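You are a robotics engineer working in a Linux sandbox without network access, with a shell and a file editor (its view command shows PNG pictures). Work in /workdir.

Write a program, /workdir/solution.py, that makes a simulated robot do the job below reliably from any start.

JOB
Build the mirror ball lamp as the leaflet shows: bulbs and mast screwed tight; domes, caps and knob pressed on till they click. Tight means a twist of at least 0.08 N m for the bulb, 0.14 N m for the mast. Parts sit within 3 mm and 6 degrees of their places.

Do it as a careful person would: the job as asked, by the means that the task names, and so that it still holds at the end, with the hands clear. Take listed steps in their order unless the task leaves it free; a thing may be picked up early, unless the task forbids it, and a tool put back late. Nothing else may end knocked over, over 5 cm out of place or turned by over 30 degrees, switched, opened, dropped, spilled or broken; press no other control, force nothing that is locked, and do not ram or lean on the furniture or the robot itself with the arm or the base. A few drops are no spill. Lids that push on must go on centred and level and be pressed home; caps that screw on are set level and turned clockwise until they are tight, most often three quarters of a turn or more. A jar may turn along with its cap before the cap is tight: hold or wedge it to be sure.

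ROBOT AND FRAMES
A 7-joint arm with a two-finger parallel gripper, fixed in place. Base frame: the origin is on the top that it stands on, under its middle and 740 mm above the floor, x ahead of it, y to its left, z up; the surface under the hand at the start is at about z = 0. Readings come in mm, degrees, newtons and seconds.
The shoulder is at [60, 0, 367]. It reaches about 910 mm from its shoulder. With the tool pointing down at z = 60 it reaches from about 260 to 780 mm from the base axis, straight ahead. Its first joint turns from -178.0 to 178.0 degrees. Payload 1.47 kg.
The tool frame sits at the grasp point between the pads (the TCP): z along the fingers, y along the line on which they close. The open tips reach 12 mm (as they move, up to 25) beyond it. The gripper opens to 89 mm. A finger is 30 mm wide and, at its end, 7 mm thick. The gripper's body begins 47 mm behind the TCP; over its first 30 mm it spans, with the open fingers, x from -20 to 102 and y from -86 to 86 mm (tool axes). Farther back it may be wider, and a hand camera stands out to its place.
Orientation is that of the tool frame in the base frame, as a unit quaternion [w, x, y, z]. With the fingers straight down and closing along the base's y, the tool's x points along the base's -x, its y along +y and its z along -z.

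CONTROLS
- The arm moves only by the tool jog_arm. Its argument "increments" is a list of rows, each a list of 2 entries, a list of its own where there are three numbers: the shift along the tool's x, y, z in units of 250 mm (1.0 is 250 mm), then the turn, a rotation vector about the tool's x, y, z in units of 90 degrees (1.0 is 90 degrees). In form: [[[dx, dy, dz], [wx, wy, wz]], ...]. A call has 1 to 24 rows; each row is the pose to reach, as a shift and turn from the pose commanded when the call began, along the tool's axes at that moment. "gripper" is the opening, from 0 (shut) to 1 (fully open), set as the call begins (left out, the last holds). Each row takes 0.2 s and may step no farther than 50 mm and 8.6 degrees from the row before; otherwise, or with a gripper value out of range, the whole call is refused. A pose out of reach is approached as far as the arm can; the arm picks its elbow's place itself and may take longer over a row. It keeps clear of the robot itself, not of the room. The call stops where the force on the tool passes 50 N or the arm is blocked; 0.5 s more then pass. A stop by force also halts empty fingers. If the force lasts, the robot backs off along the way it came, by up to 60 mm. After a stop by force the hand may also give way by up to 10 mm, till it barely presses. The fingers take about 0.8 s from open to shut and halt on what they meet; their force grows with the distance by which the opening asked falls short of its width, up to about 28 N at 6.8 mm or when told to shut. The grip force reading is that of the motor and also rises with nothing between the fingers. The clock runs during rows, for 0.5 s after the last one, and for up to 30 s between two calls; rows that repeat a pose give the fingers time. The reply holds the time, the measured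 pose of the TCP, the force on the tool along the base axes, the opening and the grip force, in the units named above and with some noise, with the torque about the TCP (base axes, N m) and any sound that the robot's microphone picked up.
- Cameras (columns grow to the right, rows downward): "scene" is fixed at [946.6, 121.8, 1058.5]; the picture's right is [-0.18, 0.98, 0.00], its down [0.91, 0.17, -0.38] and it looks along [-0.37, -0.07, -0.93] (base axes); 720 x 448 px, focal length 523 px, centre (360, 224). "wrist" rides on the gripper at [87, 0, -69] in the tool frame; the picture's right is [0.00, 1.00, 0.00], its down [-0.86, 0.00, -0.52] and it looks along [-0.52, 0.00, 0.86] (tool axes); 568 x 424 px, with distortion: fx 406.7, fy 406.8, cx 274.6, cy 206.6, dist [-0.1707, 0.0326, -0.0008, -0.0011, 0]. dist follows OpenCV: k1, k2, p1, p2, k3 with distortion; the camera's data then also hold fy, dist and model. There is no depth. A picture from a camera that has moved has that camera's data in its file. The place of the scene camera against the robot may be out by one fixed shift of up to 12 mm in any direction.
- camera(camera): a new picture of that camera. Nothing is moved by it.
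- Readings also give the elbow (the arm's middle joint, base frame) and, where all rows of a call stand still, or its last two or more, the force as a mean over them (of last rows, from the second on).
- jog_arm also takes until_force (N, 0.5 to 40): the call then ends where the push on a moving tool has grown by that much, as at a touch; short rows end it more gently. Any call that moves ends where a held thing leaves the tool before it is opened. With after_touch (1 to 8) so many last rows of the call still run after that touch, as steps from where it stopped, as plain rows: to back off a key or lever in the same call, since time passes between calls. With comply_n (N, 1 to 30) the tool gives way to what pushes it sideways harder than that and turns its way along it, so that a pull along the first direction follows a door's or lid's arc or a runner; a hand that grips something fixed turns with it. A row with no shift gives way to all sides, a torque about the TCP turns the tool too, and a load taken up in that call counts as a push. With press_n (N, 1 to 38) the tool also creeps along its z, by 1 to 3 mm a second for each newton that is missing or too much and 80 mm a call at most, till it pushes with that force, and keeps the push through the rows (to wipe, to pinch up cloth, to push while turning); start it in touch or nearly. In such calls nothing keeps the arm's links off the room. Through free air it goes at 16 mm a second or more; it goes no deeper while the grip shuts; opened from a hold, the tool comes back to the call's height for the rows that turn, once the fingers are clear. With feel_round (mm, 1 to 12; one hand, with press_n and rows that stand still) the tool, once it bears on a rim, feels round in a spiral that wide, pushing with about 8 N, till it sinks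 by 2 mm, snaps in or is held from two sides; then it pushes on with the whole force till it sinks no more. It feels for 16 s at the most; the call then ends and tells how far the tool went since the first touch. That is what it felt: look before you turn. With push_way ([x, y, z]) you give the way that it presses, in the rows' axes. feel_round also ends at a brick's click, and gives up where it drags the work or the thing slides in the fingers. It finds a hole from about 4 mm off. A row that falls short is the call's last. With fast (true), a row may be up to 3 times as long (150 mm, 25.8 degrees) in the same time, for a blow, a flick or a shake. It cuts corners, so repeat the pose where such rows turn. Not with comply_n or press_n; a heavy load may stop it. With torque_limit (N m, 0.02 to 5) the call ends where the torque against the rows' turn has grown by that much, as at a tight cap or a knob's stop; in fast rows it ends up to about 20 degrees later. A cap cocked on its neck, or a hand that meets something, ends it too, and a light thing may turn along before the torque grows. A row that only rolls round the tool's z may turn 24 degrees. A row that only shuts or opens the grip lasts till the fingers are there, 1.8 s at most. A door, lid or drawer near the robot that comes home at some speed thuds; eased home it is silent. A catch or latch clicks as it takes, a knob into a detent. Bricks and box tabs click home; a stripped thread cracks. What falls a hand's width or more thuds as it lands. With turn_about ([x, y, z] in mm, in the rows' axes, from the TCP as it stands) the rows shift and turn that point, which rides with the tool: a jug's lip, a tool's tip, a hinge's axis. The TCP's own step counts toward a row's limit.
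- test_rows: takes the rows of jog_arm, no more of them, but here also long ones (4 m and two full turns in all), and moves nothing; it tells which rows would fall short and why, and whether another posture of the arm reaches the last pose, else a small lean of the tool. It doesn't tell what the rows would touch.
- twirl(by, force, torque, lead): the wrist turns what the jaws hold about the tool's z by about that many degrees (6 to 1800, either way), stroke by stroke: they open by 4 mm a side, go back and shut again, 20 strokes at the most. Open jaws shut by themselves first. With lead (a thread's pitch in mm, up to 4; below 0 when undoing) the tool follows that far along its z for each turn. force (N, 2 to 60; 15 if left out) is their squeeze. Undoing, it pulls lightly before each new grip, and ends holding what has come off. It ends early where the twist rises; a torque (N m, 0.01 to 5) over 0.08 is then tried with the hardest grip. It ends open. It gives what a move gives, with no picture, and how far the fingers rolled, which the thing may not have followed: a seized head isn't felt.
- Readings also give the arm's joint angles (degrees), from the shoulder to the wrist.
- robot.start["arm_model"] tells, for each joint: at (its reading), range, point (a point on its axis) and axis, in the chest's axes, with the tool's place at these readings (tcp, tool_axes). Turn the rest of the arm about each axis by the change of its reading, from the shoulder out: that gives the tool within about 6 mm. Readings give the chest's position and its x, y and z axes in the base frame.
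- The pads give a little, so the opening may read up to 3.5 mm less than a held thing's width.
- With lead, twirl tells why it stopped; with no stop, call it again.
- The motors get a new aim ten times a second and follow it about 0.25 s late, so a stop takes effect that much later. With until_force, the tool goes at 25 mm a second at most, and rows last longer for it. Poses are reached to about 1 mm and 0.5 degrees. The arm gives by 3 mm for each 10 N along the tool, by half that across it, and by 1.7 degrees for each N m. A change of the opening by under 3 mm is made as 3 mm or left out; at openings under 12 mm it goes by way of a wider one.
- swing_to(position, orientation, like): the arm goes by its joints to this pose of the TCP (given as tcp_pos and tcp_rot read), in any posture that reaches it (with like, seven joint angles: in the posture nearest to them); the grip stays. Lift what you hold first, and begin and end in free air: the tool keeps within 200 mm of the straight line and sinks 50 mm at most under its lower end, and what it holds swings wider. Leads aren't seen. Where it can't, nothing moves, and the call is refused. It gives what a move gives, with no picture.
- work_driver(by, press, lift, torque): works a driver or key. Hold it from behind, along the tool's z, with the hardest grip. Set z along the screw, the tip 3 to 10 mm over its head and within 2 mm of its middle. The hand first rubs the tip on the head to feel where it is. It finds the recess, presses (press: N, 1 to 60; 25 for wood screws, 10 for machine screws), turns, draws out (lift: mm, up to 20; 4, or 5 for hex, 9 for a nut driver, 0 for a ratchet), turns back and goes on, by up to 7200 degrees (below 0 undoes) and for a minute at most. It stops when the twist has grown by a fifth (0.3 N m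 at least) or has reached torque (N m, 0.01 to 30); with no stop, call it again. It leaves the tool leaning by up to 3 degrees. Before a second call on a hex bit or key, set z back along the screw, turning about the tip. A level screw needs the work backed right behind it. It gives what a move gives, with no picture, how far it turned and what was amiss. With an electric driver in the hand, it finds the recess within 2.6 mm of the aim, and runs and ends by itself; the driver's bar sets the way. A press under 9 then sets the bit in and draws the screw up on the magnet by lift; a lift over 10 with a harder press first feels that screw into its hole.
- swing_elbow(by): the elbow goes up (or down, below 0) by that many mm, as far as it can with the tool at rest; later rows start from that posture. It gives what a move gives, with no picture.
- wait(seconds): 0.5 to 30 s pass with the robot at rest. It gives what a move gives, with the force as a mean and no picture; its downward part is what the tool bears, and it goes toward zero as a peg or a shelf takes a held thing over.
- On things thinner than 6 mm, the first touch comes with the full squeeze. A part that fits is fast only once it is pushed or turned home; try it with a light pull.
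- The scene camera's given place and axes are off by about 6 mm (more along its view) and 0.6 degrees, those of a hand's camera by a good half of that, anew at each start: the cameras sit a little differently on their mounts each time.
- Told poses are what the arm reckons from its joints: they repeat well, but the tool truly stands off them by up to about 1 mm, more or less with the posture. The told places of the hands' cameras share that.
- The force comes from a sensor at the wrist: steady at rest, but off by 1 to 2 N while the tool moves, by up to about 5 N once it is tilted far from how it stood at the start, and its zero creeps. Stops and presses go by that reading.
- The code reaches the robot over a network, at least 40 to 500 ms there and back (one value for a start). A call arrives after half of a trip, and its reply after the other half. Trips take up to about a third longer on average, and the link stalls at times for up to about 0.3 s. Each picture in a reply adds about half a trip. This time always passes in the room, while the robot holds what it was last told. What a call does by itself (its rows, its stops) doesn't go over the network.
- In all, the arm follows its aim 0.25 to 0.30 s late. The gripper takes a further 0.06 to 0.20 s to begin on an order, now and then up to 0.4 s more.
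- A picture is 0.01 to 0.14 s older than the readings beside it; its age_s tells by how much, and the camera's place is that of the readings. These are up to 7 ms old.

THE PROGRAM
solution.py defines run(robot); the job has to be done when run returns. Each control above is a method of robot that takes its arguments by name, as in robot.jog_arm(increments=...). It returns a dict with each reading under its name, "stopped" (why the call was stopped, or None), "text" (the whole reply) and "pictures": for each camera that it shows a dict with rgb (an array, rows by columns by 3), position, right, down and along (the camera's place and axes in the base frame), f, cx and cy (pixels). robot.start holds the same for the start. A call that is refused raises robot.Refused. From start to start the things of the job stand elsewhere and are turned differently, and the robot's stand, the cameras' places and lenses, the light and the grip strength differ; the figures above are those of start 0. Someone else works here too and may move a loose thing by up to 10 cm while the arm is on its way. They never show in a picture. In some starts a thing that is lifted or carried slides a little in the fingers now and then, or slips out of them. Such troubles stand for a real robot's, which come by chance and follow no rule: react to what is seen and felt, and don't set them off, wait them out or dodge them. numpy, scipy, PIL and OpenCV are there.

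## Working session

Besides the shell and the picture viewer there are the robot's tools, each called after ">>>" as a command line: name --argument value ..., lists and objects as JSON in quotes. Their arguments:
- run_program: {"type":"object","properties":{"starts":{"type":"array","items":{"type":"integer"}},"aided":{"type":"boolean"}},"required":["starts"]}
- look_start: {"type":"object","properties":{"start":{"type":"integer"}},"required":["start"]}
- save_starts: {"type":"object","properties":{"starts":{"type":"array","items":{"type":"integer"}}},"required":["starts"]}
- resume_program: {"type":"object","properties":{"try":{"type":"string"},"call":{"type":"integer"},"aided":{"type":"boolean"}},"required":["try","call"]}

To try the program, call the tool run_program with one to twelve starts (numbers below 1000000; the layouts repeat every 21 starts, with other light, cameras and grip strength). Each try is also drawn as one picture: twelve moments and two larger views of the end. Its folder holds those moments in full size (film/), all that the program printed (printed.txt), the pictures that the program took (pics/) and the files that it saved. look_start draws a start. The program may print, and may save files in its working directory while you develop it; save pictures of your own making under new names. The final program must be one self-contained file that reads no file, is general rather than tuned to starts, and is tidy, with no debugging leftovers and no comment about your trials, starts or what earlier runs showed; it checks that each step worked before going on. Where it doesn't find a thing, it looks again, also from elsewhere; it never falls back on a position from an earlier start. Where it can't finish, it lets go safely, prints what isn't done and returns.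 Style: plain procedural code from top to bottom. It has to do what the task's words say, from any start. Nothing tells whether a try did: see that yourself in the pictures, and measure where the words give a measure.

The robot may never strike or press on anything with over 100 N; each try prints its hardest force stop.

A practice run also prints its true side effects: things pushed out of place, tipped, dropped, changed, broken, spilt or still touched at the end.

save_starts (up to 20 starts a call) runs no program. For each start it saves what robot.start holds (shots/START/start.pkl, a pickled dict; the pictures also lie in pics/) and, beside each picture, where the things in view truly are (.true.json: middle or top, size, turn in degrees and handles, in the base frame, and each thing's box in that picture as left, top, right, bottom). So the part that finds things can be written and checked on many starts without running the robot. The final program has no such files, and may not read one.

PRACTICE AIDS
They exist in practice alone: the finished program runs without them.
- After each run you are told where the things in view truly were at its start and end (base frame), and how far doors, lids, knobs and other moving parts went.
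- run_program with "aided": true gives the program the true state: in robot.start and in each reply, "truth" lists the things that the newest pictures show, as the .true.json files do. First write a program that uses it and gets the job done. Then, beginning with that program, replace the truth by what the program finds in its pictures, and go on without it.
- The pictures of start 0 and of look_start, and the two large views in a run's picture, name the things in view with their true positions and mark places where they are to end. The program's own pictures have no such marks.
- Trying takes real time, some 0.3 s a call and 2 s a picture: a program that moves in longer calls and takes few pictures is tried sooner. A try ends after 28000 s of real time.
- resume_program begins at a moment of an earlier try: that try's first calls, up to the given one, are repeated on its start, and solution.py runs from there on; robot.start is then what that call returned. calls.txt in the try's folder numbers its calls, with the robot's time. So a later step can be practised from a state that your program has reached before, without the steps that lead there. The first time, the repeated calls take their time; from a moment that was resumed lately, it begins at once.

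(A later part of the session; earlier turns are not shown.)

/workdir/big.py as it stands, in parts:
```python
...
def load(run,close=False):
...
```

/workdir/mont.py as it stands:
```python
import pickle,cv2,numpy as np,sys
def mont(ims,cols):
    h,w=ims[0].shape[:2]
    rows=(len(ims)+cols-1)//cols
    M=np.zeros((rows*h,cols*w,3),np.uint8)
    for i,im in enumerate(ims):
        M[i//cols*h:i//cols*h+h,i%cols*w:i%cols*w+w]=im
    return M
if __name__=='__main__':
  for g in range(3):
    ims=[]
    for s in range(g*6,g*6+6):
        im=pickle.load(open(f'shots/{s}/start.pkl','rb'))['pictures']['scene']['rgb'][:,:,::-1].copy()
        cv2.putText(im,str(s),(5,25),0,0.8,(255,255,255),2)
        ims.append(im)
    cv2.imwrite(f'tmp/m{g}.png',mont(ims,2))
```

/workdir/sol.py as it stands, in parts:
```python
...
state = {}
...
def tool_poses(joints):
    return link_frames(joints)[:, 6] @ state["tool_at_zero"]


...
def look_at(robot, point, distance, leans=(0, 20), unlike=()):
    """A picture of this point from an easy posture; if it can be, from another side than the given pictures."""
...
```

```bash
cd /workdir && grep -n "===== ball" runs/030_start115/dbg.txt | head -3; awk '/===== ball/{f=1} f' runs/030_start115/dbg.txt | cut -c1-260 | head -90
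```

```text
343:721|1521 ===== ball c2.4/sl-0/tilt0/o18 679.7
352:738|1547 ===== ball NONE 670.0
358:745|1562 ===== ball NONE 672.3
721|1521 ===== ball c2.4/sl-0/tilt0/o18 679.7
725|1528 refit ball [-0.74,0.65,0.04] turn 0.12 score 0.68 of 0.69 err -
731|1538 grip ball 19.9 expected 20.0 F [-1.0,-0.3,1.0]
732|1539 carry 1.5
733|1541    . z 205.9 F [-2.2,-0.1,-9.6] T [0.12,-0.21,0.0] w 0.0 {'stopped': 'the held thing left the tool','heard': 'thud'}
733|1541 TROUBLE the ball slipped out of the fingers
733|1541 checkpoint trouble
734|1542    . z 71.1 F [-0.5,0.6,-6.4] T [0.14,0.03,-0.02] w 0.0 {'stopped': 'the arm was blocked','heard': 'pop'}
738|1547 assign ball [0.58]
738|1547 ===== ball NONE 670.0
738|1547 rearrange c4.7/sl100/tilt18/o14 (0,0,14,np.float64(20.0),0.0)
741|1557 refit ball [-1.3,-1.9,0.0] turn 0.68 score 0.22 of 0.58 err -
741|1557 TROUBLE the ball is not where it was
741|1557 checkpoint trouble
745|1562 assign ball [0.57]
745|1562 ===== ball NONE 672.3
745|1562 rearrange c8.0/sl100/tilt24/o14 (10,0,14,np.float64(20.0),0.0)
748|1575 refit ball [0.36,-0.38,0.01] turn 1.6 score 0.25 of 0.57 err -
748|1575 TROUBLE the ball is not where it was
748|1575 checkpoint trouble
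752|1581 assign ball [0.6]
752|1581 ===== ball NONE 672.2
752|1581 rearrange c7.9/sl100/tilt24/o14 (10,0,14,np.float64(20.0),0.0)
755|1595 refit ball [-0.1,-0.23,0.05] turn 1.9 score 0.25 of 0.6 err -
755|1595 TROUBLE the ball is not where it was
755|1595 checkpoint trouble
759|1601 assign ball [0.59]
759|1601 ===== ball NONE 672.0
759|1601 rearrange c8.2/sl100/tilt24/o14 (10,0,14,np.float64(20.0),0.0)
762|1616 refit ball [0.77,0.78,0.02] turn 2.7 score 0.26 of 0.59 err -
769|1626 grip ball 0.0 expected 20.0 F [-1.1,-0.3,1.3]
771|1629 TROUBLE the fingers did not close on the ball
771|1629 checkpoint trouble
775|1636 assign ball [0.6]
775|1636 ===== ball NONE 671.2
775|1636 rearrange c8.8/sl-100/tilt24/o14 (10,0,14,np.float64(20.0),0.0)
778|1645 refit ball [0.92,0.56,-0.0] turn 0.39 score 0.43 of 0.6 err -
784|1654 grip ball 0.0 expected 20.0 F [-0.9,-0.2,1.3]
786|1657 TROUBLE the fingers did not close on the ball
786|1657 checkpoint trouble
790|1664 assign ball [0.59]
790|1664 ===== ball NONE 659.5
790|1664 rearrange c21.3/sl90/tilt32/o5 (30,5,5,np.float64(20.0),2.8262279906581234)
794|1676 refit ball [-0.07,0.31,0.04] turn 3.9 score 0.24 of 0.59 err -
794|1676 TROUBLE the ball is not where it was
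794|1676 checkpoint trouble
798|1681 assign ball [0.56]
798|1681 ===== ball NONE 658.3
798|1681 rearrange NONE (30,5,5,np.float64(20.0),2.8262279906581234)
798|1681 rearrange NONE (30,5,5,np.float64(20.0),2.8262279906581234)
798|1681 TROUBLE there is no way to take the ball
798|1681 checkpoint trouble
802|1692 assign ball [0.61]
802|1692 ===== ball NONE 671.4
802|1692 rearrange c12.8/sl100/tilt24/o14 (10,0,14,np.float64(20.0),0.0)
805|1707 refit ball [0.17,0.24,-0.01] turn 1.2 score 0.23 of 0.61 err -
805|1707 TROUBLE the ball is not where it was
805|1707 checkpoint trouble
809|1713 assign ball [0.58]
809|1713 ===== ball NONE 671.2
809|1713 rearrange c11.3/sl100/tilt18/o14 (20,5,14,np.float64(20.0),0.0)
812|1729 refit ball [0.22,0.07,-0.03] turn 2.4 score 0.27 of 0.58 err -
816|1736 grip ball 0.0 expected 20.0 F [-0.9,-0.1,1.0]
818|1740 TROUBLE the fingers did not close on the ball
818|1740 checkpoint trouble
822|1746 assign ball [0.6]
822|1746 ===== ball NONE 671.6
822|1746 rearrange c11.6/sl-100/tilt18/o14 (20,5,14,np.float64(20.0),0.0)
825|1759 refit ball [-0.2,1.0,0.0] turn 0.13 score 0.39 of 0.6 err -
829|1766 grip ball 0.0 expected 20.0 F [-1.2,-0.1,0.7]
831|1769 TROUBLE the fingers did not close on the ball
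831|1769 checkpoint trouble
835|1775 assign ball [0.59]
835|1775 ===== ball NONE 658.2
835|1775 rearrange NONE (20,5,14,np.float64(20.0),0.0)
835|1775 rearrange NONE (20,5,14,np.float64(20.0),0.0)
835|1775 TROUBLE there is no way to take the ball
835|1775 checkpoint trouble
839|1785 assign ball [0.52]
839|1785 ===== ball c17.5/sl-90/tilt25/o18 664.6
839|1785 rearrange c4.1/sl-100/tilt15/o14 (0,0,14,np.float64(20.0),0.0)
842|1790 refit ball [-1.5,0.1,-0.0] turn 0.08 score 0.36 of 0.52 err -
847|1799 grip ball 0.0 expected 20.0 F [-1.1,0.2,0.6]
849|1802 TROUBLE the fingers did not close on the ball
849|1802 checkpoint trouble
853|1808 assign ball [0.58]
853|1808 ===== ball NONE 658.2
853|1808 rearrange c21.6/sl90/tilt32/o5 (30,5,5,np.float64(20.0),2.8267252666646328)
857|1818 refit ball [-0.74,-0.03,0.01] turn 3.7 score 0.21 of 0.58 err -
857|1818 TROUBLE the ball is not where it was
```

```bash
cd /workdir && sed -n '728,742p' runs/030_start115/calls.txt | cut -c1-400; cat runs/030_start115/printed.txt | tail -22 | cut -c1-200; cat vw.py
```

```text
728 1536.7 s wait
729 1538.0 s jog_arm
730 1539.4 s jog_arm
731 1541.0 s swing_to
732 1542.2 s swing_to
733 1544.4 s swing_to
734 1544.5 s camera
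735 1547.2 s swing_to
736 1547.2 s camera
737 1552.8 s jog_arm
738 1557.4 s swing_to
739 1557.5 s camera
740 1559.5 s swing_to
741 1559.6 s camera
742 1562.1 s swing_to
reflector: the reflector is not where it was
bulb: the bulb is not where it was
mast: the mast is not where it was
ball: the ball slipped out of the fingers
the arm was stopped on its way: the arm was blocked; the commanded pose is now the measured one
ball: the ball is not where it was
ball: the ball is not where it was
ball: the ball is not where it was
ball: the fingers did not close on the ball
ball: the fingers did not close on the ball
ball: the ball is not where it was
ball: there is no way to take the ball
ball: the ball is not where it was
ball: the fingers did not close on the ball
ball: the fingers did not close on the ball
ball: there is no way to take the ball
ball: the fingers did not close on the ball
ball: the ball is not where it was
Not done: ball, top cap
"""view saved views: vw.py run [tag-substring ...] -> tmp/o.png"""
import sys,pickle,numpy as np,cv2,glob
import sol as S
from mont import mont
def entries(run):
    p=glob.glob(f'/workdir/runs/{run}*/views.pkl')[0]; out=[]
    with open(p,'rb') as f:
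        while True:
            try: out.append(pickle.load(f))
            except EOFError: return out
def view_of(e):
    S.state.update(e['state']); pic=dict(e['pic'],rgb=cv2.imdecode(e['png'],1))
    return S.make_view(pic,'wrist',S.place_balls(S.state['tool'][None],S.loaded_hand())[0])
if __name__=='__main__':
    E=entries(sys.argv[1]); ims=[]
    for e in E:
        if any(t in e['tag'] or t==str(e['n']) for t in sys.argv[2:]):
            im=cv2.imdecode(e['png'],1)[:,:,::-1].copy(); cv2.putText(im,f"{e['n']} {e['tag']}",(5,20),0,.6,(0,255,255),2); ims.append(im)
    cv2.imwrite('tmp/o.png',mont(ims,min(3,len(ims))))
    print(len(ims))
```

```bash
cd /workdir && cat src/g_looking.py
```

```text
# ---------------------------------------------------------------- looking

SEARCH_ORDER = ["blue dome", "green dome", "yellow dome", "red dome", "ball", "fuse cap", "collar", "top cap", "mast",
                "bulb", "reflector", "knob", "fuse"]
CONVINCING = {"lamp": 0.15, "rack": 0.6, "leaflet": 0.31}  # The least support at which a big thing counts as found.


def take_view(robot):
    """A picture of the hand's camera, with the hand and what it holds masked."""
    picture = robot.camera(camera="wrist")["pictures"]["wrist"]
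    dbg_picture(picture)  # DBG
    return make_view(picture, "wrist", place_balls(state["tool"][None], loaded_hand())[0])


def sight_line():
    """The frame in the tool's axes whose z is the camera's line of sight, or the freest one past a held part."""
    if not state["held"]:
        return state["camera_mount"]
    probe = dict(state["empty_view"], pose=state["camera_mount"])
    room = cv2.distanceTransform(np.pad(~cover(probe, loaded_hand()), 1).astype(np.uint8), cv2.DIST_L2, 3)
    row, column = np.unravel_index(room.argmax(), room.shape)
    return state["camera_mount"] @ pose([0, 0, 0], swing_onto(UP, np.linalg.solve(probe["lens"], [column, row, 1])))


def viewpoints(points, distance, leans, yaw_step=30):
    """Tool poses from which the hand's camera looks at the points, and the lean of each."""
    cameras, slants = [], []
    for point in points:
        for lean in leans:
            for way in range(0, 360, 60) if lean else [0]:
                along = turn(heading(way), lean) @ -UP
                for yaw in range(0, 360, yaw_step):
                    cameras.append(pose(point - along * distance, axes_from(along, heading(yaw))))
                    slants.append(lean)
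    return np.array(cameras) @ inverse(sight_line()), np.array(slants)


def free_postures(tools, gap=25):
    """Joint angles for these tool poses, and their cost: infinite if out of reach or too near something."""
    joints, reached = postures(tools)
    costs = np.full(len(tools), np.inf)
    usable = np.flatnonzero(reached)
    usable = usable[posture_clearance(joints[usable]) > gap]
    costs[usable] = posture_cost(joints[usable]) + np.abs(joints[usable] - state["joints"]).max(axis=1) / 120
    return joints, costs


def arrive(robot, joints):
    """Tries to take the arm to a posture for which there are others, and tells whether it got there."""
    held = state["held"]
    try:
        travel(robot, joints)
    except Trouble as trouble:
        if held and not state["held"]:
            raise
        print(trouble)
        return False
    return True


def table_cells(views):
    """Spots on the table, 20 mm apart: all that lie within the outline of what the pictures show of it."""
    xs, ys = np.meshgrid(np.arange(-500, 1000, 20.0), np.arange(-1000, 1000, 20.0))
    cells = np.column_stack([xs.ravel(), ys.ravel(), 0 * xs.ravel()])
    brown = np.zeros(len(cells), bool)
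    for view in views:
        pixels = project(view, cells)
        brown |= shown(view, pixels) & (sample(view["colours"]["table"], pixels) > 0.7)
    brown = cv2.morphologyEx(brown.reshape(xs.shape).astype(np.uint8), cv2.MORPH_OPEN, np.ones((2, 2)), anchor=(0, 0))
    labels = cv2.connectedComponents(cv2.dilate(brown, np.ones((5, 5))))[1] * brown
    largest = labels == 1 + np.bincount(labels.ravel())[1:].argmax()
    outline = cv2.convexHull(cv2.findNonZero(largest.astype(np.uint8)))
    return cells[cv2.fillConvexPoly(np.zeros_like(brown), outline, 1).ravel() > 0]


def survey(robot, cells, distance=445):
    """Takes pictures from high up until the table within reach has been seen. Yields each as it comes."""
    reach = np.hypot(cells[:, 0], cells[:, 1])
    unseen = cells[(reach < 930) & (stand_clearance(np.c_[cells + UP * 80, 0 * reach][:, None]) > 0)]
    tools, slants = viewpoints(unseen[::17], distance, (0, 16), 60)
    joints, costs = free_postures(tools)
    usable = np.isfinite(costs)
    tools, joints, slants = tools[usable], joints[usable], slants[usable]
    probe = dict(state["empty_view"])
    sights = []
    for tool in tools:
        probe["pose"] = tool @ state["camera_mount"]
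        sights.append(shown(probe, project(probe, unseen)))
    sights, wanted = np.array(sights), np.ones(len(unseen), bool)
    while True:
        gains = (sights & wanted).sum(axis=1)
        moves = np.abs(joints - state["joints"]).max(axis=1)
        best = (gains * (1 - slants / 200) / (1 + 0.1 * posture_cost(joints) + moves / 600)).argmax()
        if gains[best] < 8:
            return
        if arrive(robot, joints[best]):
            wanted &= ~sights[best]
            yield take_view(robot)
        sights[best] = False


def look_at(robot, point, distance, leans=(0, 20), unlike=()):
    """A picture of this point from an easy posture; if it can be, from another side than the given pictures."""
    for farther in (1, 1.25, 1.6):
        tools, slants = viewpoints([point], distance * farther, leans)
        joints, costs = free_postures(tools)
        costs += slants / 40
        for view in unlike:
            turns = np.linalg.norm(turn_vector(view["tool"][:3, :3].T @ tools[:, :3, :3]), axis=1)
            costs += 6 * np.exp(-(turns / 60) ** 2)
        if np.isfinite(costs.min()) and arrive(robot, joints[costs.argmin()]):
            return take_view(robot)
    raise Trouble("no place to look from")


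def set_lamp(frame):
    """Notes where the lamp stands, and with it the parts that are on it."""
    state["lamp"]["pose"] = frame
    for thing in state["things"]:
        if thing["seat"] is not None:
            thing["pose"] = frame @ thing["seat"]


def seated(kind, spot):
    """The part of this kind that is on the lamp at this spot, if any."""
    return next((thing for thing in state["things"] if thing["kind"] == kind and thing["seat"] is not None
                 and np.allclose(thing["seat"][:2, 3], spot)), None)


def place_fuse():
    """A fuse that is still in the rack stands in its hole."""
    for thing in state["things"]:
        if thing["racked"]:
            thing["pose"] = shifted(state["rack"]["pose"], UP * 5)


def assign(views, kinds, wanted, fallen, floor=0.0):
    """Gives the parts of these kinds whose place is not known the places at which the pictures show such parts."""
    for kind in sorted(kinds, key=SEARCH_ORDER.index):
        lost = [thing for thing in state["things"] if thing["kind"] == kind and thing["pose"] is None]
        if lost:
            found = detect(views, kind, obstacles(), wanted, fallen, floor)
            dbg('assign', kind, [round(float(s), 2) for _, s in found[:len(lost) + 1]])  # DBG
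            for thing, (frame, score) in zip(sorted(lost, key=lambda thing: thing["near"] is None), found):
                if score > (0.5 if PARTS[kind]["colour"] == "grey" else 0.33) - 0.04 * thing["doubts"]:
                    thing.update(pose=frame, match=min(score, 0.75), ends_known=not on_its_side(kind, frame))


def find_big(robot, views, kind, more=()):
    """The pose of the lamp, the rack or the leaflet. Surveys the table again while the pictures leave it in doubt."""
    for distance in (500, 470, 445):
        frame, support = locate_big([*views, *more], kind)
        if support > CONVINCING[kind]:
            return frame
        views += survey(robot, state["table"], distance)
    return locate_big([*views, *more], kind)[0]


def explore(robot):
    """Finds the lamp, the rack, the leaflet and the parts, and calibrates the hand's camera on the way."""
    jog(robot, shifted(state["tool"], UP * max(0, 380 - state["tool"][2, 3])))
    scene = make_view(robot.start["pictures"]["scene"], "scene", np.zeros((0, 4)))
    views = list(survey(robot, table_cells([scene])))
    picture = robot.camera(camera="scene")["pictures"]["scene"]
    robot_balls = np.vstack([place_balls(state["tool"][None], loaded_hand())[0], arm_balls(state["joints"][None])[0]])
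    scene = make_view(picture, "scene", robot_balls)
    state["table"] = table_cells(views + [scene])
    lamp = find_big(robot, views, "lamp")
    set_lamp(calibrate(views, lamp))
    state["leaflet"]["pose"] = find_big(robot, views, "leaflet", [scene])
    close = []
    for leans in ((0,), (0, 25), (25,), (25,)):
        close.append(look_at(robot, apply(state["lamp"]["pose"], UP * PLATE_TOP), 280, leans, close))
    views += close
    set_lamp(calibrate(views, state["lamp"]["pose"]))
    frame, support = locate_big(views, "leaflet")
    if support > CONVINCING["leaflet"]:
        state["leaflet"]["pose"] = frame
    state["rack"]["pose"] = find_big(robot, views, "rack")
    place_fuse()
    assign(views, SEARCH_ORDER[:-1], lambda spots: over_table(spots, 25), False)


def find_part(robot, thing):
    """Looks for a part whose place is not known: round where it was, then on the lamp, then all over the table."""
    views, kinds = [], [thing["kind"]]
    if thing["near"] is not None:
        near = thing["near"] * [1, 1, 0]
        for leans in ((0, 20), (20,)):
            views.append(look_at(robot, near, 400, leans, views))
        assign(views, kinds, lambda spots: np.linalg.norm(spots - near, axis=1) < 260, True)
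    if thing["pose"] is None:
        close = find_lamp(robot)
        for _ in range(2):
            close.append(look_at(robot, apply(state["lamp"]["pose"], UP * PLATE_TOP), 300, (20,), close))
        assign(close, kinds, over_plate, True, PLATE_TOP)
        views += close
    if thing["pose"] is None:
        views += survey(robot, state["table"], 445 - 30 * thing["doubts"])
        assign(views, kinds, lambda spots: over_table(spots, 25), True)
    if thing["pose"] is None:
        thing.update(near=None, doubts=min(thing["doubts"] + 1, 3))
        raise Trouble(f"the {thing['kind']} is not to be seen")


def refit_lamp(view, guess=None):
    """Fits the lamp anew to this picture. Tells whether it is seen about where it was; None if too little shows."""
    before = state["lamp"]["pose"]
    set_lamp(before if guess is None else guess)
    hidden = view["hidden"] | silhouettes(view, [thing for thing in obstacles() if thing["kind"] in PARTS])
    fitted, fits = state["lamp"]["pose"], []
    for reach in (3, 10, 10):
        fitted = fit_pose([view], "lamp", fitted, [3, 3, 1, 0.15, 0.15, 1], pose(apply(fitted, UP * PLATE_TOP)), reach, [hidden])
        fits.append((*likeness(view, "lamp", fitted, hidden)[::2], fitted))
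        if fits[-1][0] > 0.8:
            break
    edges, share, fitted = max(fits, key=lambda fit: fit[0])
    dbg('lamp', (fitted - before)[:3, 3], 'edges', edges, 'share', share, len(fits))  # DBG
    seen = None if share < 0.04 else bool(edges > 0.6)
    set_lamp(fitted if seen else before)
    return seen


def find_lamp(robot):
    """Looks at the lamp, and for it if it is gone, till a fresh picture bears its place out. Gives the pictures."""
    views, guess = [], state["lamp"]["pose"]
    for _ in range(5):
        views.append(look_at(robot, apply(guess, UP * PLATE_TOP), 380, (0, 20), views))
        if refit_lamp(views[-1], guess):
            return views
        guess = locate_big(views, "lamp")[0]
    raise Trouble("the lamp is not to be seen")


def find_rack(robot):
    """Looks for the rack, first round where it was."""
    views, middle = [], apply(state["rack"]["pose"], bounds_of("rack")[0])
    for distance in (450, 360):
        views.append(look_at(robot, middle, distance, (0, 20), views))
    state["rack"]["pose"] = find_big(robot, views, "rack")
    place_fuse()


def begin(robot):
    start = robot.start
    learn_arm(start["arm_model"], np.array(start["chest position"]))
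    state.update(held=None, shunned=[], swung=False)
    note(start)
    kinds = ["lamp", "rack", "leaflet"] + [kind for kind, part in PARTS.items() for _ in range(part["count"])]
    things = [dict(kind=kind, pose=None, near=None, seat=None, match=0.7, doubts=0, ends_known=True,
                   racked=kind == "fuse")
              for kind in kinds]
    state.update(things=things, lamp=things[0], rack=things[1], leaflet=things[2],
                 cast={camera: colour_cast([picture]) for camera, picture in start["pictures"].items()},
                 told_mount=inverse(state["tool"]) @ told_camera(start["pictures"]["wrist"]))
    state["camera_mount"] = state["told_mount"]
    view = make_view(start["pictures"]["wrist"], "wrist", place_balls(state["tool"][None], loaded_hand())[0])
    view["hidden"] = cv2.dilate(np.pad(view["hidden"][1:-1, 1:-1], 1, constant_values=1).astype(np.uint8), np.ones((61, 61))) > 0
    state["empty_view"] = {name: view[name] for name in ("lens", "dist", "hidden")}
```

View /workdir/runs/030_start115/film.png

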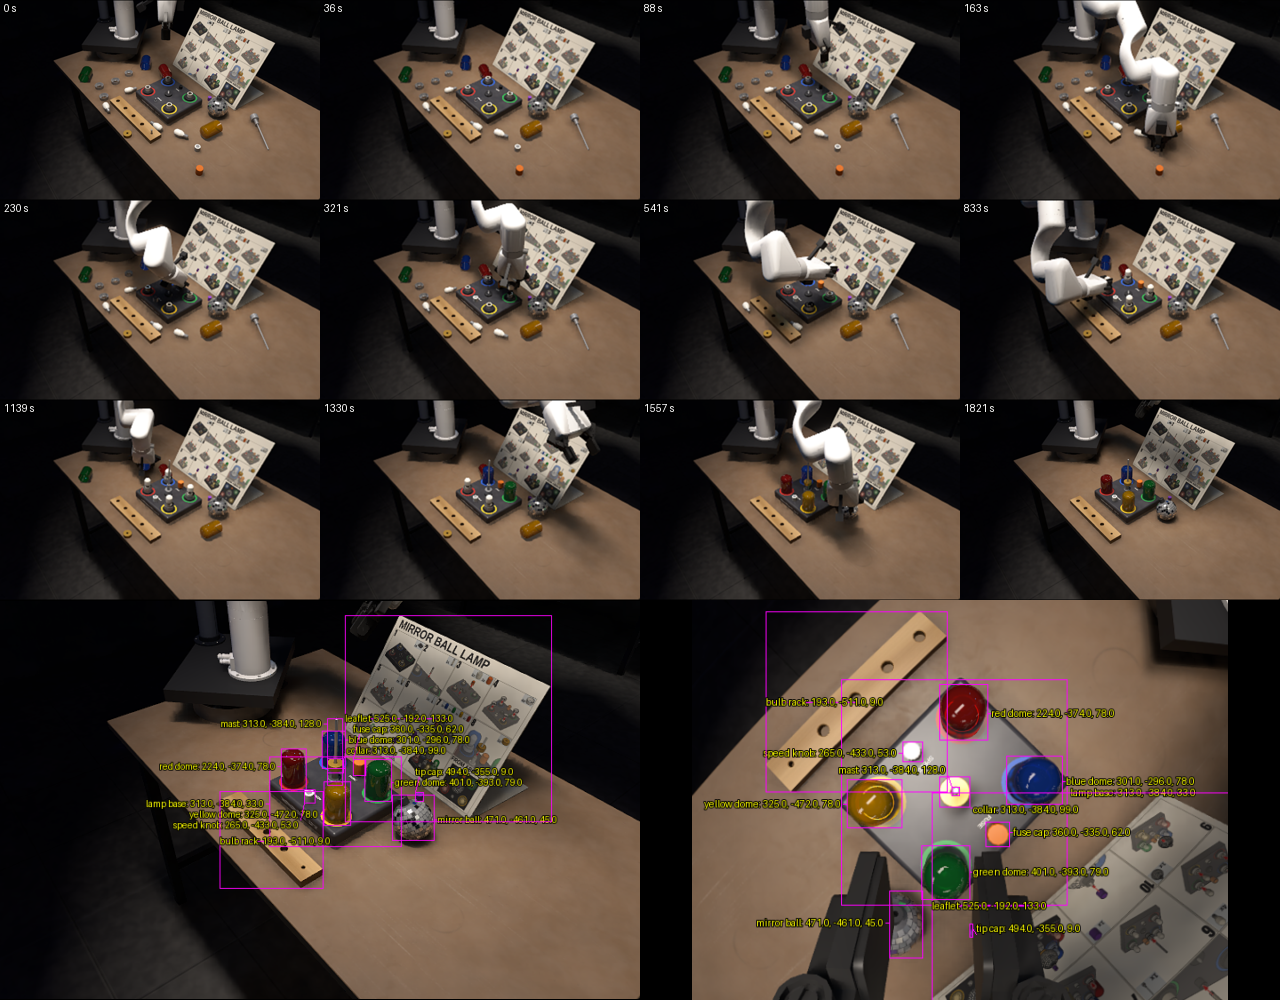

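```bash
cd /workdir && ls runs/030_start115/ | head -40; cat src/z_dbg.py; cat src/c_arm.py
```

```text
calls.txt
ckpt_102.pkl
ckpt_131.pkl
ckpt_135.pkl
ckpt_159.pkl
ckpt_184.pkl
ckpt_206.pkl
ckpt_227.pkl
ckpt_260.pkl
ckpt_300.pkl
ckpt_336.pkl
ckpt_340.pkl
ckpt_388.pkl
ckpt_410.pkl
ckpt_470.pkl
ckpt_51.pkl
ckpt_529.pkl
ckpt_595.pkl
ckpt_656.pkl
ckpt_68.pkl
ckpt_699.pkl
ckpt_721.pkl
ckpt_733.pkl
ckpt_741.pkl
ckpt_748.pkl
ckpt_755.pkl
ckpt_771.pkl
ckpt_786.pkl
ckpt_794.pkl
ckpt_798.pkl
ckpt_805.pkl
ckpt_818.pkl
ckpt_831.pkl
ckpt_835.pkl
ckpt_849.pkl
ckpt_857.pkl
dbg.txt
film
film.png
pics
import pickle, time, os, base64
DBG = dict(log=[], t0=time.time(), clock=0, verbose=False, n=0, tag='', out=None)
def dbg(*a):
    line = f"{DBG['n']}|{DBG['clock']:.0f} " + ' '.join(str(np.round(x, 2 if np.abs(x).max() < 1.001 else 1).tolist() if isinstance(x, (np.ndarray, float, np.floating)) else x) for x in a).replace(', ', ',')
    if DBG['out'] is None: print(line, flush=True)
    else: DBG['out'].write(line + '\n'); DBG['out'].flush()
def dbg_reply(reply):
    DBG['clock'] = reply['clock']
    extra = {k: (v.split(';')[0].replace('the force on the tool changed by as much as was asked', 'touch').replace('stopped in ', '') if k == 'stopped' else v) for k, v in reply.items() if k not in ('text', 'clock', 'tcp_pos', 'tcp_rot', 'ft_force', 'ft_torque', 'width', 'grasp_force', 'joint angles', 'elbow', "joints allow a turn about the tool's z of", 'chest position', 'chest axes', 'truth', 'pictures', 'arm_model', 'mean force', 'stops so far') and v is not None and not k.startswith('stopped in')}
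    if extra or DBG['verbose']:
        dbg('   .', 'z', reply['tcp_pos'][2], 'F', reply['ft_force'], 'T', reply['ft_torque'], 'w', reply['width'], extra or '')
def dbg_picture(picture):
    if DBG['out'] is None: return
    e = dict(pic={k: v for k, v in picture.items() if k != 'rgb'}, png=cv2.imencode('.png', picture['rgb'])[1], tool=state['tool'], width=state['width'], joints=state['joints'], tag=DBG['tag'], n=DBG['n'], state=dbg_state(), truth=DBG.get('truth'))
    with open('views.pkl', 'ab') as f: pickle.dump(e, f)
def dbg_state():
    return dict(state)
def dbg_checkpoint(name):
    if DBG['out'] is None: return
    dbg('checkpoint', name)
    pickle.dump((DBG['n'], dbg_state()), open(f"ckpt_{DBG['n']}.pkl", 'wb'))
class Counting:
    def __init__(self, robot):
        self.robot, self.start, self.Refused = robot, robot.start, robot.Refused
        DBG['out'] = open('dbg.txt', 'w')
    def __getattr__(self, name):
        def call(**k):
            DBG['n'] += 1
            r = getattr(self.robot, name)(**k)
            if 'truth' in r: DBG['truth'] = r['truth']
            DBG['text'] = r.get('text')
            return r
        return call
def dbg_restore(robot):
    if 'CKPT' not in globals(): return False
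    DBG['n'], saved = pickle.loads(base64.b64decode(CKPT))
    state.update(saved)
    if 'empty_view' not in state:
        state['empty_view'] = dict(lens=np.array([[406.7, 0, 274.6], [0, 406.8, 206.6], [0, 0, 1]]), dist=[-0.17, 0.03, 0, 0, 0], hidden=np.pad(np.zeros((250, 508), bool), ((30, 144), (30, 30)), constant_values=1))
    for t in state['things']: t.setdefault('match', 0.7); t.setdefault('ends_known', not ('dome' in t['kind'] and t['pose'] is not None and abs(t['pose'][2, 2]) < .03))
    state.setdefault('swung', False)
    if 'STOP' in globals(): del STEPS[STOP:]
    return True
def dbg_truth(spot, within=30):
    to_lamp = inverse(state['lamp']['pose'])
    dbg('truth', [(t['name'], np.round(apply(to_lamp, t['centre']), 1).tolist(), t['tilt'], t['foot_top_z']) for t in DBG.get('truth', []) if np.hypot(*apply(to_lamp, t['centre'])[:2] - spot) < within and t['name'] not in ('lamp base', 'reflector')])
def foot():
    return apply(inverse(state['lamp']['pose']), (state['tool'] @ state['in_hand'])[:3, 3])
def thing_of(kind, i=0):
    return [t for t in state['things'] if t['kind'] == kind and t['seat'] is None][i]
def plan_text(plan):
    if 'thing' not in plan: return 'NONE'
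    g = plan['grip']; tool = plan['thing']['pose'] @ plan['grasp']
    slant = np.degrees(np.arctan2(-g[0, 2], -g[2, 2]))
    return 'c%.1f/sl%.0f/tilt%.0f/o%.0f' % (plan['cost'], slant, angle_between(tool[:3, 2], -UP), plan['opening'] - plan['width'])
def dbg_error(kind, frame):
    name = {'knob': 'speed knob', 'top cap': 'tip cap', 'ball': 'mirror ball'}.get(kind, kind)
    extra = length_of(kind) / 2
    c = [(np.array(t['centre']) - apply(frame, UP * extra), t['tilt']) for t in DBG.get('truth', []) if t['name'] == name]
    if not c: return '-'
    d, tilt = min(c, key=lambda a: np.linalg.norm(a[0]))
    return f"{np.round(d, 1).tolist()} tilt {tilt}/{angle_between(frame[:3, 2], UP):.0f}"
# ---------------------------------------------------------------- the arm's kinematics and shape

# Capsules round the links: link, two ends and radius, in the chest's axes with all joints at zero.
LINK_CAPSULES = [(3, (60, 0, 60), (60, 0, 240), 62), (4, (112, -75, 293), (50, -40, 400), 55),
                 (4, (35, 0, 400), (35, 0, 470), 50), (5, (35, 0, 470), (35, -70, 560), 38),
                 (5, (35, -70, 560), (35, -72, 635), 38), (6, (35, -50, 635), (35, 18, 635), 44),
                 (6, (-41, 0, 625), (-41, 0, 715), 42), (6, (35, 12, 635), (-41, 8, 630), 44)]


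def learn_arm(model, chest):
    """Joint axes and the tool's pose with all joints at zero, from the robot's own description."""
    points, axes = np.array(model["point"], float), unit(model["axis"])
    tool = pose(model["tcp"], Rotation.from_matrix(np.array(model["tool_axes"]).T).as_matrix())
    for i in range(6, -1, -1):
        back = turn(axes[i], -model["at"][i])
        undo = pose(points[i] - back @ points[i], back)
        points[i + 1:], axes[i + 1:], tool = apply(undo, points[i + 1:]), axes[i + 1:] @ back.T, undo @ tool
    balls = [(link, *(np.add(a, t * np.subtract(b, a)) + chest), radius) for link, a, b, radius in LINK_CAPSULES
             for t in np.linspace(0, 1, int(np.linalg.norm(np.subtract(b, a)) / 45) + 2)]
    state.update(joint_points=points + chest, joint_axes=axes, tool_at_zero=shifted(tool, chest),
                 joint_range=np.array(model["range"], float), link_balls=np.array(balls))


def link_frames(joints):
    """For rows of joint angles: how each of the seven links has moved from where it is at zero."""
    q = np.radians(joints)
    frames = np.zeros((len(q), 7, 4, 4))
    so_far = np.eye(4)
    for i in range(7):
        cross = np.cross(np.eye(3), state["joint_axes"][i])
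        axes = np.eye(3) + np.sin(q[:, i, None, None]) * cross + (1 - np.cos(q[:, i, None, None])) * (cross @ cross)
        step = np.tile(np.eye(4), (len(q), 1, 1))
        step[:, :3, :3], step[:, :3, 3] = axes, state["joint_points"][i] - axes @ state["joint_points"][i]
        frames[:, i] = so_far = so_far @ step
    return frames


def tool_poses(joints):
    return link_frames(joints)[:, 6] @ state["tool_at_zero"]


def solve_joints(targets, seeds, rounds=30, settle=0.25):
    """Damped least squares from the seeds. Spare freedom keeps the elbow up and the joints off their limits."""
    q = np.array(seeds, float)
    low, high = state["joint_range"].T + np.array([[5], [-5]])
    for i in range(rounds + 1):
        frames = link_frames(q)
        tools = frames[:, 6] @ state["tool_at_zero"]
        error = np.hstack([(targets[:, :3, 3] - tools[:, :3, 3]) / 300,
                           Rotation.from_matrix(targets[:, :3, :3] @ tools[:, :3, :3].transpose(0, 2, 1)).as_rotvec()])
        if i == rounds:
            break
        axes = np.einsum("njab,jb->nja", frames[:, :, :3, :3], state["joint_axes"])
        points = np.einsum("njab,jb->nja", frames[:, :, :3, :3], state["joint_points"]) + frames[:, :, :3, 3]
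        jacobian = np.concatenate([np.cross(axes, tools[:, None, :3, 3] - points) / 300, axes], axis=2)
        wish = np.radians(np.clip(q, low + 20, high - 20) - q - q * [0, 0, 0.5, 0, 0.25, 0, 0])
        wish *= settle * (i < rounds - 6)
        rest = error - np.einsum("nja,nj->na", jacobian, wish)
        square = jacobian.transpose(0, 2, 1) @ jacobian + (0.01 if i < rounds - 8 else 0.0005) * np.eye(6)
        step = np.degrees(wish + (jacobian @ np.linalg.solve(square, rest[..., None]))[..., 0])
        q += step * np.minimum(1, 25 / (np.abs(step).max(axis=1, keepdims=True) + 1e-9))
        q[:, :6] = np.clip(q[:, :6], low[:6], high[:6])
    if settle:
        q[:, 6] = (q[:, 6] + 180) % 360 - 180
    reached = (np.abs(error).max(axis=1) < 0.002) & (q[:, 6] >= low[6]) & (q[:, 6] <= high[6])
    return q, reached


def postures(targets):
    """For each tool pose the joint angles with the elbow up, and whether they reach it."""
    wrists = targets[:, :3, 3] - 247 * targets[:, :3, 2] - state["joint_points"][0]
    bearing, reach = np.arctan2(wrists[:, 1], wrists[:, 0]), np.hypot(wrists[:, 0], wrists[:, 1])
    seeds = np.zeros((len(targets), 7))
    seeds[:, 0], seeds[:, 1] = np.degrees(bearing), np.interp(reach, [150, 650], [-5, 60])
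    seeds[:, 3] = np.interp(reach, [150, 650], [160, 60])
    outward = targets[:, 0, 2] * np.cos(bearing) + targets[:, 1, 2] * np.sin(bearing)
    seeds[:, 5] = np.degrees(np.arctan2(outward, targets[:, 2, 2])) % 360 - seeds[:, 1] - seeds[:, 3]
    local = tool_poses(seeds)[:, :3, :3].transpose(0, 2, 1) @ targets[:, :3, :3]
    seeds[:, 6] = np.degrees(np.arctan2(local[:, 1, 0] - local[:, 0, 1], local[:, 0, 0] + local[:, 1, 1]))
    return solve_joints(targets, seeds)


def posture_cost(joints):
    """Small for postures far from the joints' limits, from a stretched or twisted arm, and from those that failed."""
    low, high = state["joint_range"].T
    near_limit = np.clip(30 - np.minimum(joints - low, high - joints), 0, None) / 25
    failed = sum(4 * np.exp(-(np.abs(joints - other).max(axis=1) / 20) ** 2) for other in state["shunned"])
    return ((near_limit ** 2).sum(axis=1) + (np.clip(np.abs(joints[:, 3] - 100) - 50, 0, None) / 15) ** 2
            + (joints[:, 2] / 70) ** 2 + (joints[:, 4] / 110) ** 2 + failed)


def tip_depth(width):
    """How far the finger tips reach beyond the TCP at this opening."""
    return np.sqrt(55 ** 2 - (width / 2 - 9) ** 2) - 29.9


def hand_balls(width):
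    """Balls (x, y, z, radius) that fill the gripper at this opening, in the tool frame."""
    tip, half = tip_depth(width), width / 2
    finger = [(x, half + 3.7, tip - 3.7, 3.9) for x in (-11.5, -6, 0, 6, 11.5)]
    finger += [(x, half + 4.2, tip - 11, 4.6) for x in (-11, -4, 4, 11)]
    finger += [(x, half + 6.5, tip - depth, 7) for x in (-9, 0, 9) for depth in (21, 32)]
    finger += [(x, half + 9, tip - 47, 11) for x in (-5, 5)]
    finger += [(0, half + 22, tip - 60, 11), (0, half + 31, tip - 78, 12), (0, half / 2 + 38, -82, 12)]
    body = [(0, y, -68, 23) for y in (9, 30)] + [(x, y, -95, 25) for x in (-5, 5) for y in (10, 28)]
    body += [(0, 13, -127, 37), (0, 44, -166, 13)] + [(-44, 7, z, 14) for z in (-92, -112)]
    one_side = np.array(finger + body, float)
    camera = [(92, 0, -79, 20), (68, 0, -100, 11), (50, 0, -113, 11)]
    return np.vstack([one_side, one_side * [1, -1, 1, 1], camera])


def place_balls(frames, balls):
    """Balls given in a frame, for many poses of that frame."""
    centres = np.einsum("nab,kb->nka", frames[:, :3, :3], balls[:, :3]) + frames[:, None, :3, 3]
    return np.concatenate([centres, np.broadcast_to(balls[:, 3:], (len(frames), len(balls), 1))], axis=2)


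def arm_balls(joints):
    frames, balls = link_frames(joints), state["link_balls"]
    return np.concatenate([place_balls(frames[:, link - 1], balls[balls[:, 0] == link, 1:]) for link in (3, 4, 5, 6)], 1)
```

```bash
cd /workdir && grep -h "left the tool" -A4 runs/0*/dbg.txt | cut -c1-200 | grep -v checkpoint | head -70
```

```text
639|1472    . z 90.2 F [-0.7,0.0,-1.9] T [0.07,-0.28,0.04] w 0.0 {'stopped': 'row 3: the held thing left the tool'}
640|1472 held top cap foot [0.0,0.0,0.0] turn [-0.0,-0.0,0.0] [0.0,0.0,0.0]
643|1477 lamp [-0.44,0.16,0.3] edges 0.94 share 0.21
643|1477 held top cap foot [0.0,0.0,0.0] turn [0.0,-0.0,-0.0] [0.0,0.0,0.0]
647|1481 above [0.1,0.4,211.1] [-0.7,0.0,-1.8]
--
237|400    . z 368.6 F [0.8,0.2,-1.4] T [-0.13,0.16,-0.04] w 0.0 {'stopped': 'the held thing left the tool','heard': 'thud,thud,thud,thud'}
237|400 TROUBLE the bulb slipped out of the fingers
237|400 ===== bulb c5.3/sl60/tilt30/o18
238|407    . z 368.0 F [0.9,0.0,-1.1] T [-0.08,0.16,-0.06] w 43.5 {'heard': 'thud'}
--
235|377    . z 376.7 F [-0.8,-0.4,-0.5] T [0.05,-0.09,0.05] w 0.0 {'stopped': 'the held thing left the tool','heard': 'thud,thud,thud'}
235|377 TROUBLE the bulb slipped out of the fingers
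235|377 ===== bulb NONE
235|377 rearrange c7.8/sl90/tilt10/o14 (8,0,14,56.5,0.0)
--
532|1148    . z 74.6 F [-0.2,-0.5,2.7] T [0.04,-0.01,-0.01] w 0.0 {'stopped': 'row 1: the held thing left the tool'}
532|1148 grip yellow dome 0.0 expected 50.0 F [-0.2,-0.5,2.7]
534|1152 TROUBLE the fingers did not close on the yellow dome
538|1156 assign yellow dome [0.61]
--
419|1076    . z 112.6 F [0.9,0.2,-0.1] T [-0.05,0.1,0.05] w 33.5 {'stopped': 'row 5: the held thing left the tool'}
419|1076 TROUBLE a move was stopped: stopped in row 5: the held thing left the tool; the commanded pose is now the measured one
419|1076 carry 1.1
420|1077    . z 112.6 F [0.8,0.2,-0.1] T [-0.04,0.09,0.05] w 0.0 {'stopped': 'the held thing left the tool'}
420|1077 TROUBLE the green dome slipped out of the fingers
424|1084 assign green dome [0.45]
424|1084 ===== green dome c4.0/sl-30/tilt30/o18 250.4
--
591|1361    . z 158.9 F [-0.3,-0.2,-0.8] T [0.04,-0.12,-0.01] w 0.0 {'stopped': 'row 5: the held thing left the tool'}
591|1361 TROUBLE the ball slipped out of the fingers
595|1366 assign ball [0.64]
595|1366 ===== ball c4.5/sl30/tilt30/o18 879.8
--
471|1080    . z 91.1 F [-0.3,0.4,0.6] T [0.03,0.0,0.13] w 26.8 {'stopped': 'row 4: the held thing left the tool'}
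471|1080 TROUBLE a move was stopped: stopped in row 4: the held thing left the tool; the commanded pose is now the measured one
471|1080 carry 1.4
472|1083 TROUBLE the blue dome slipped out of the fingers
--
686|1473    . z 178.6 F [2.1,6.4,4.2] T [-0.58,0.01,0.19] w 12.4 {'stopped': 'the held thing left the tool'}
686|1473 TROUBLE the arm was stopped on its way: the held thing left the tool; the commanded pose is now the measured one
686|1473 carry 2.3
687|1477    . z 111.6 F [-0.3,0.8,0.8] T [-0.01,-0.13,0.17] w 0.0 {'heard': 'thud,thud,thud'}
687|1477 TROUBLE the green dome slipped out of the fingers
--
546|1244    . z 91.8 F [1.6,2.8,-0.7] T [-0.26,0.2,0.25] w 0.0 {'stopped': 'row 5: the held thing left the tool'}
546|1244 TROUBLE the green dome slipped out of the fingers
550|1248 assign green dome [0.54]
552|1250 refit green dome [1.5,0.2,0.0] turn 1.2 score 0.55 of 0.54 err -
--
675|1588    . z 160.2 F [0.6,-0.2,0.4] T [0.04,0.1,0.04] w 0.0 {'stopped': 'the held thing left the tool'}
675|1588 TROUBLE the ball slipped out of the fingers
679|1594 assign ball [0.63,0.11]
679|1594 ===== ball NONE 843.9
--
703|1686    . z 75.2 F [0.8,-0.7,0.3] T [0.11,0.12,0.07] w 0.0 {'stopped': 'row 4: the held thing left the tool'}
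703|1686 TROUBLE the ball slipped out of the fingers
707|1692 assign ball [0.66]
707|1692 ===== ball NONE 886.1
--
733|1541    . z 205.9 F [-2.2,-0.1,-9.6] T [0.12,-0.21,0.0] w 0.0 {'stopped': 'the held thing left the tool','heard': 'thud'}
733|1541 TROUBLE the ball slipped out of the fingers
734|1542    . z 71.1 F [-0.5,0.6,-6.4] T [0.14,0.03,-0.02] w 0.0 {'stopped': 'the arm was blocked','heard': 'pop'}
738|1547 assign ball [0.58]
--
475|1119    . z 113.1 F [0.3,0.1,-0.4] T [0.0,0.05,0.01] w 37.6 {'stopped': 'row 4: the held thing left the tool'}
475|1119 TROUBLE the green dome slipped out of the fingers
479|1124 assign green dome [0.58]
479|1124 ===== green dome c4.4/sl-30/tilt30/o18 232.9
```

```bash
cd /workdir && cat sol.py | head -20; cat > tmp/t1.py <<'EOF'
import pickle,numpy as np
import sol as S
np.set_printoptions(precision=1,suppress=True,linewidth=200)
n,st=pickle.load(open('runs/030_start115/ckpt_733.pkl','rb'))
S.state.update(st)
print(st['joints'], st['tool'][:3,3], S.tool_poses(st['joints'][None])[0][:3,3])
ball=[t for t in st['things'] if t['kind']=='ball'][0]
print(ball['near'])
class R:
    Refused=KeyError
    def swing_to(self,**k):
        print('swing',np.array(k['position']),np.array(k['like']))
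        j0=S.state['joints']; j1=np.array(k['like'])
        print(S.tool_poses(j0+np.linspace(0,1,7)[:,None]*(j1-j0))[:,:3,3])
        raise SystemExit
S.look_at(R(),ball['near']*[1,1,0],400,(0,20),[])
EOF
PYTHONPATH=.:$PYTHONPATH python3 tmp/t1.py; PYTHONPATH=.:$PYTHONPATH python3 vw.py 030_start115 725 736 738 741 745 769 778 857
```

```text
"""Builds the mirror ball lamp in the order of its leaflet.

Every part is a body of revolution. It is found by matching its outline in the pictures, stood upright where it lies,
taken from above, measured again between the fingers, and set on the lamp by sight and by feel.
Lengths are in mm, angles in degrees, forces in newtons. A pose is a 4 x 4 matrix.
"""
import functools
import itertools
import math

import cv2
import numpy as np
from scipy.sparse.csgraph import dijkstra
from scipy.spatial import ConvexHull
from scipy.spatial.transform import Rotation

UP = np.array([0.0, 0.0, 1.0])

# What the program knows about the robot and the room at the moment.
state = {}
[ -47.7   35.6   -2.3   87.2    4.8   58.7 -138.6] [ 466.2 -459.5  205.9] [ 465.4 -459.9  206.2]
[ 467.5 -457.   150.1]
swing [ 441.6 -489.5  305.9] [ -66.    49.1    7.6   50.9   20.8   96.3 -121. ]
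[[ 465.4 -459.9  206.2]
 [ 465.  -467.1  217.7]
 [ 463.9 -473.1  231.3]
 [ 461.5 -478.3  246.8]
 [ 457.3 -482.6  264.5]
 [ 450.9 -486.4  284.3]
 [ 441.6 -489.5  305.9]]
7
```

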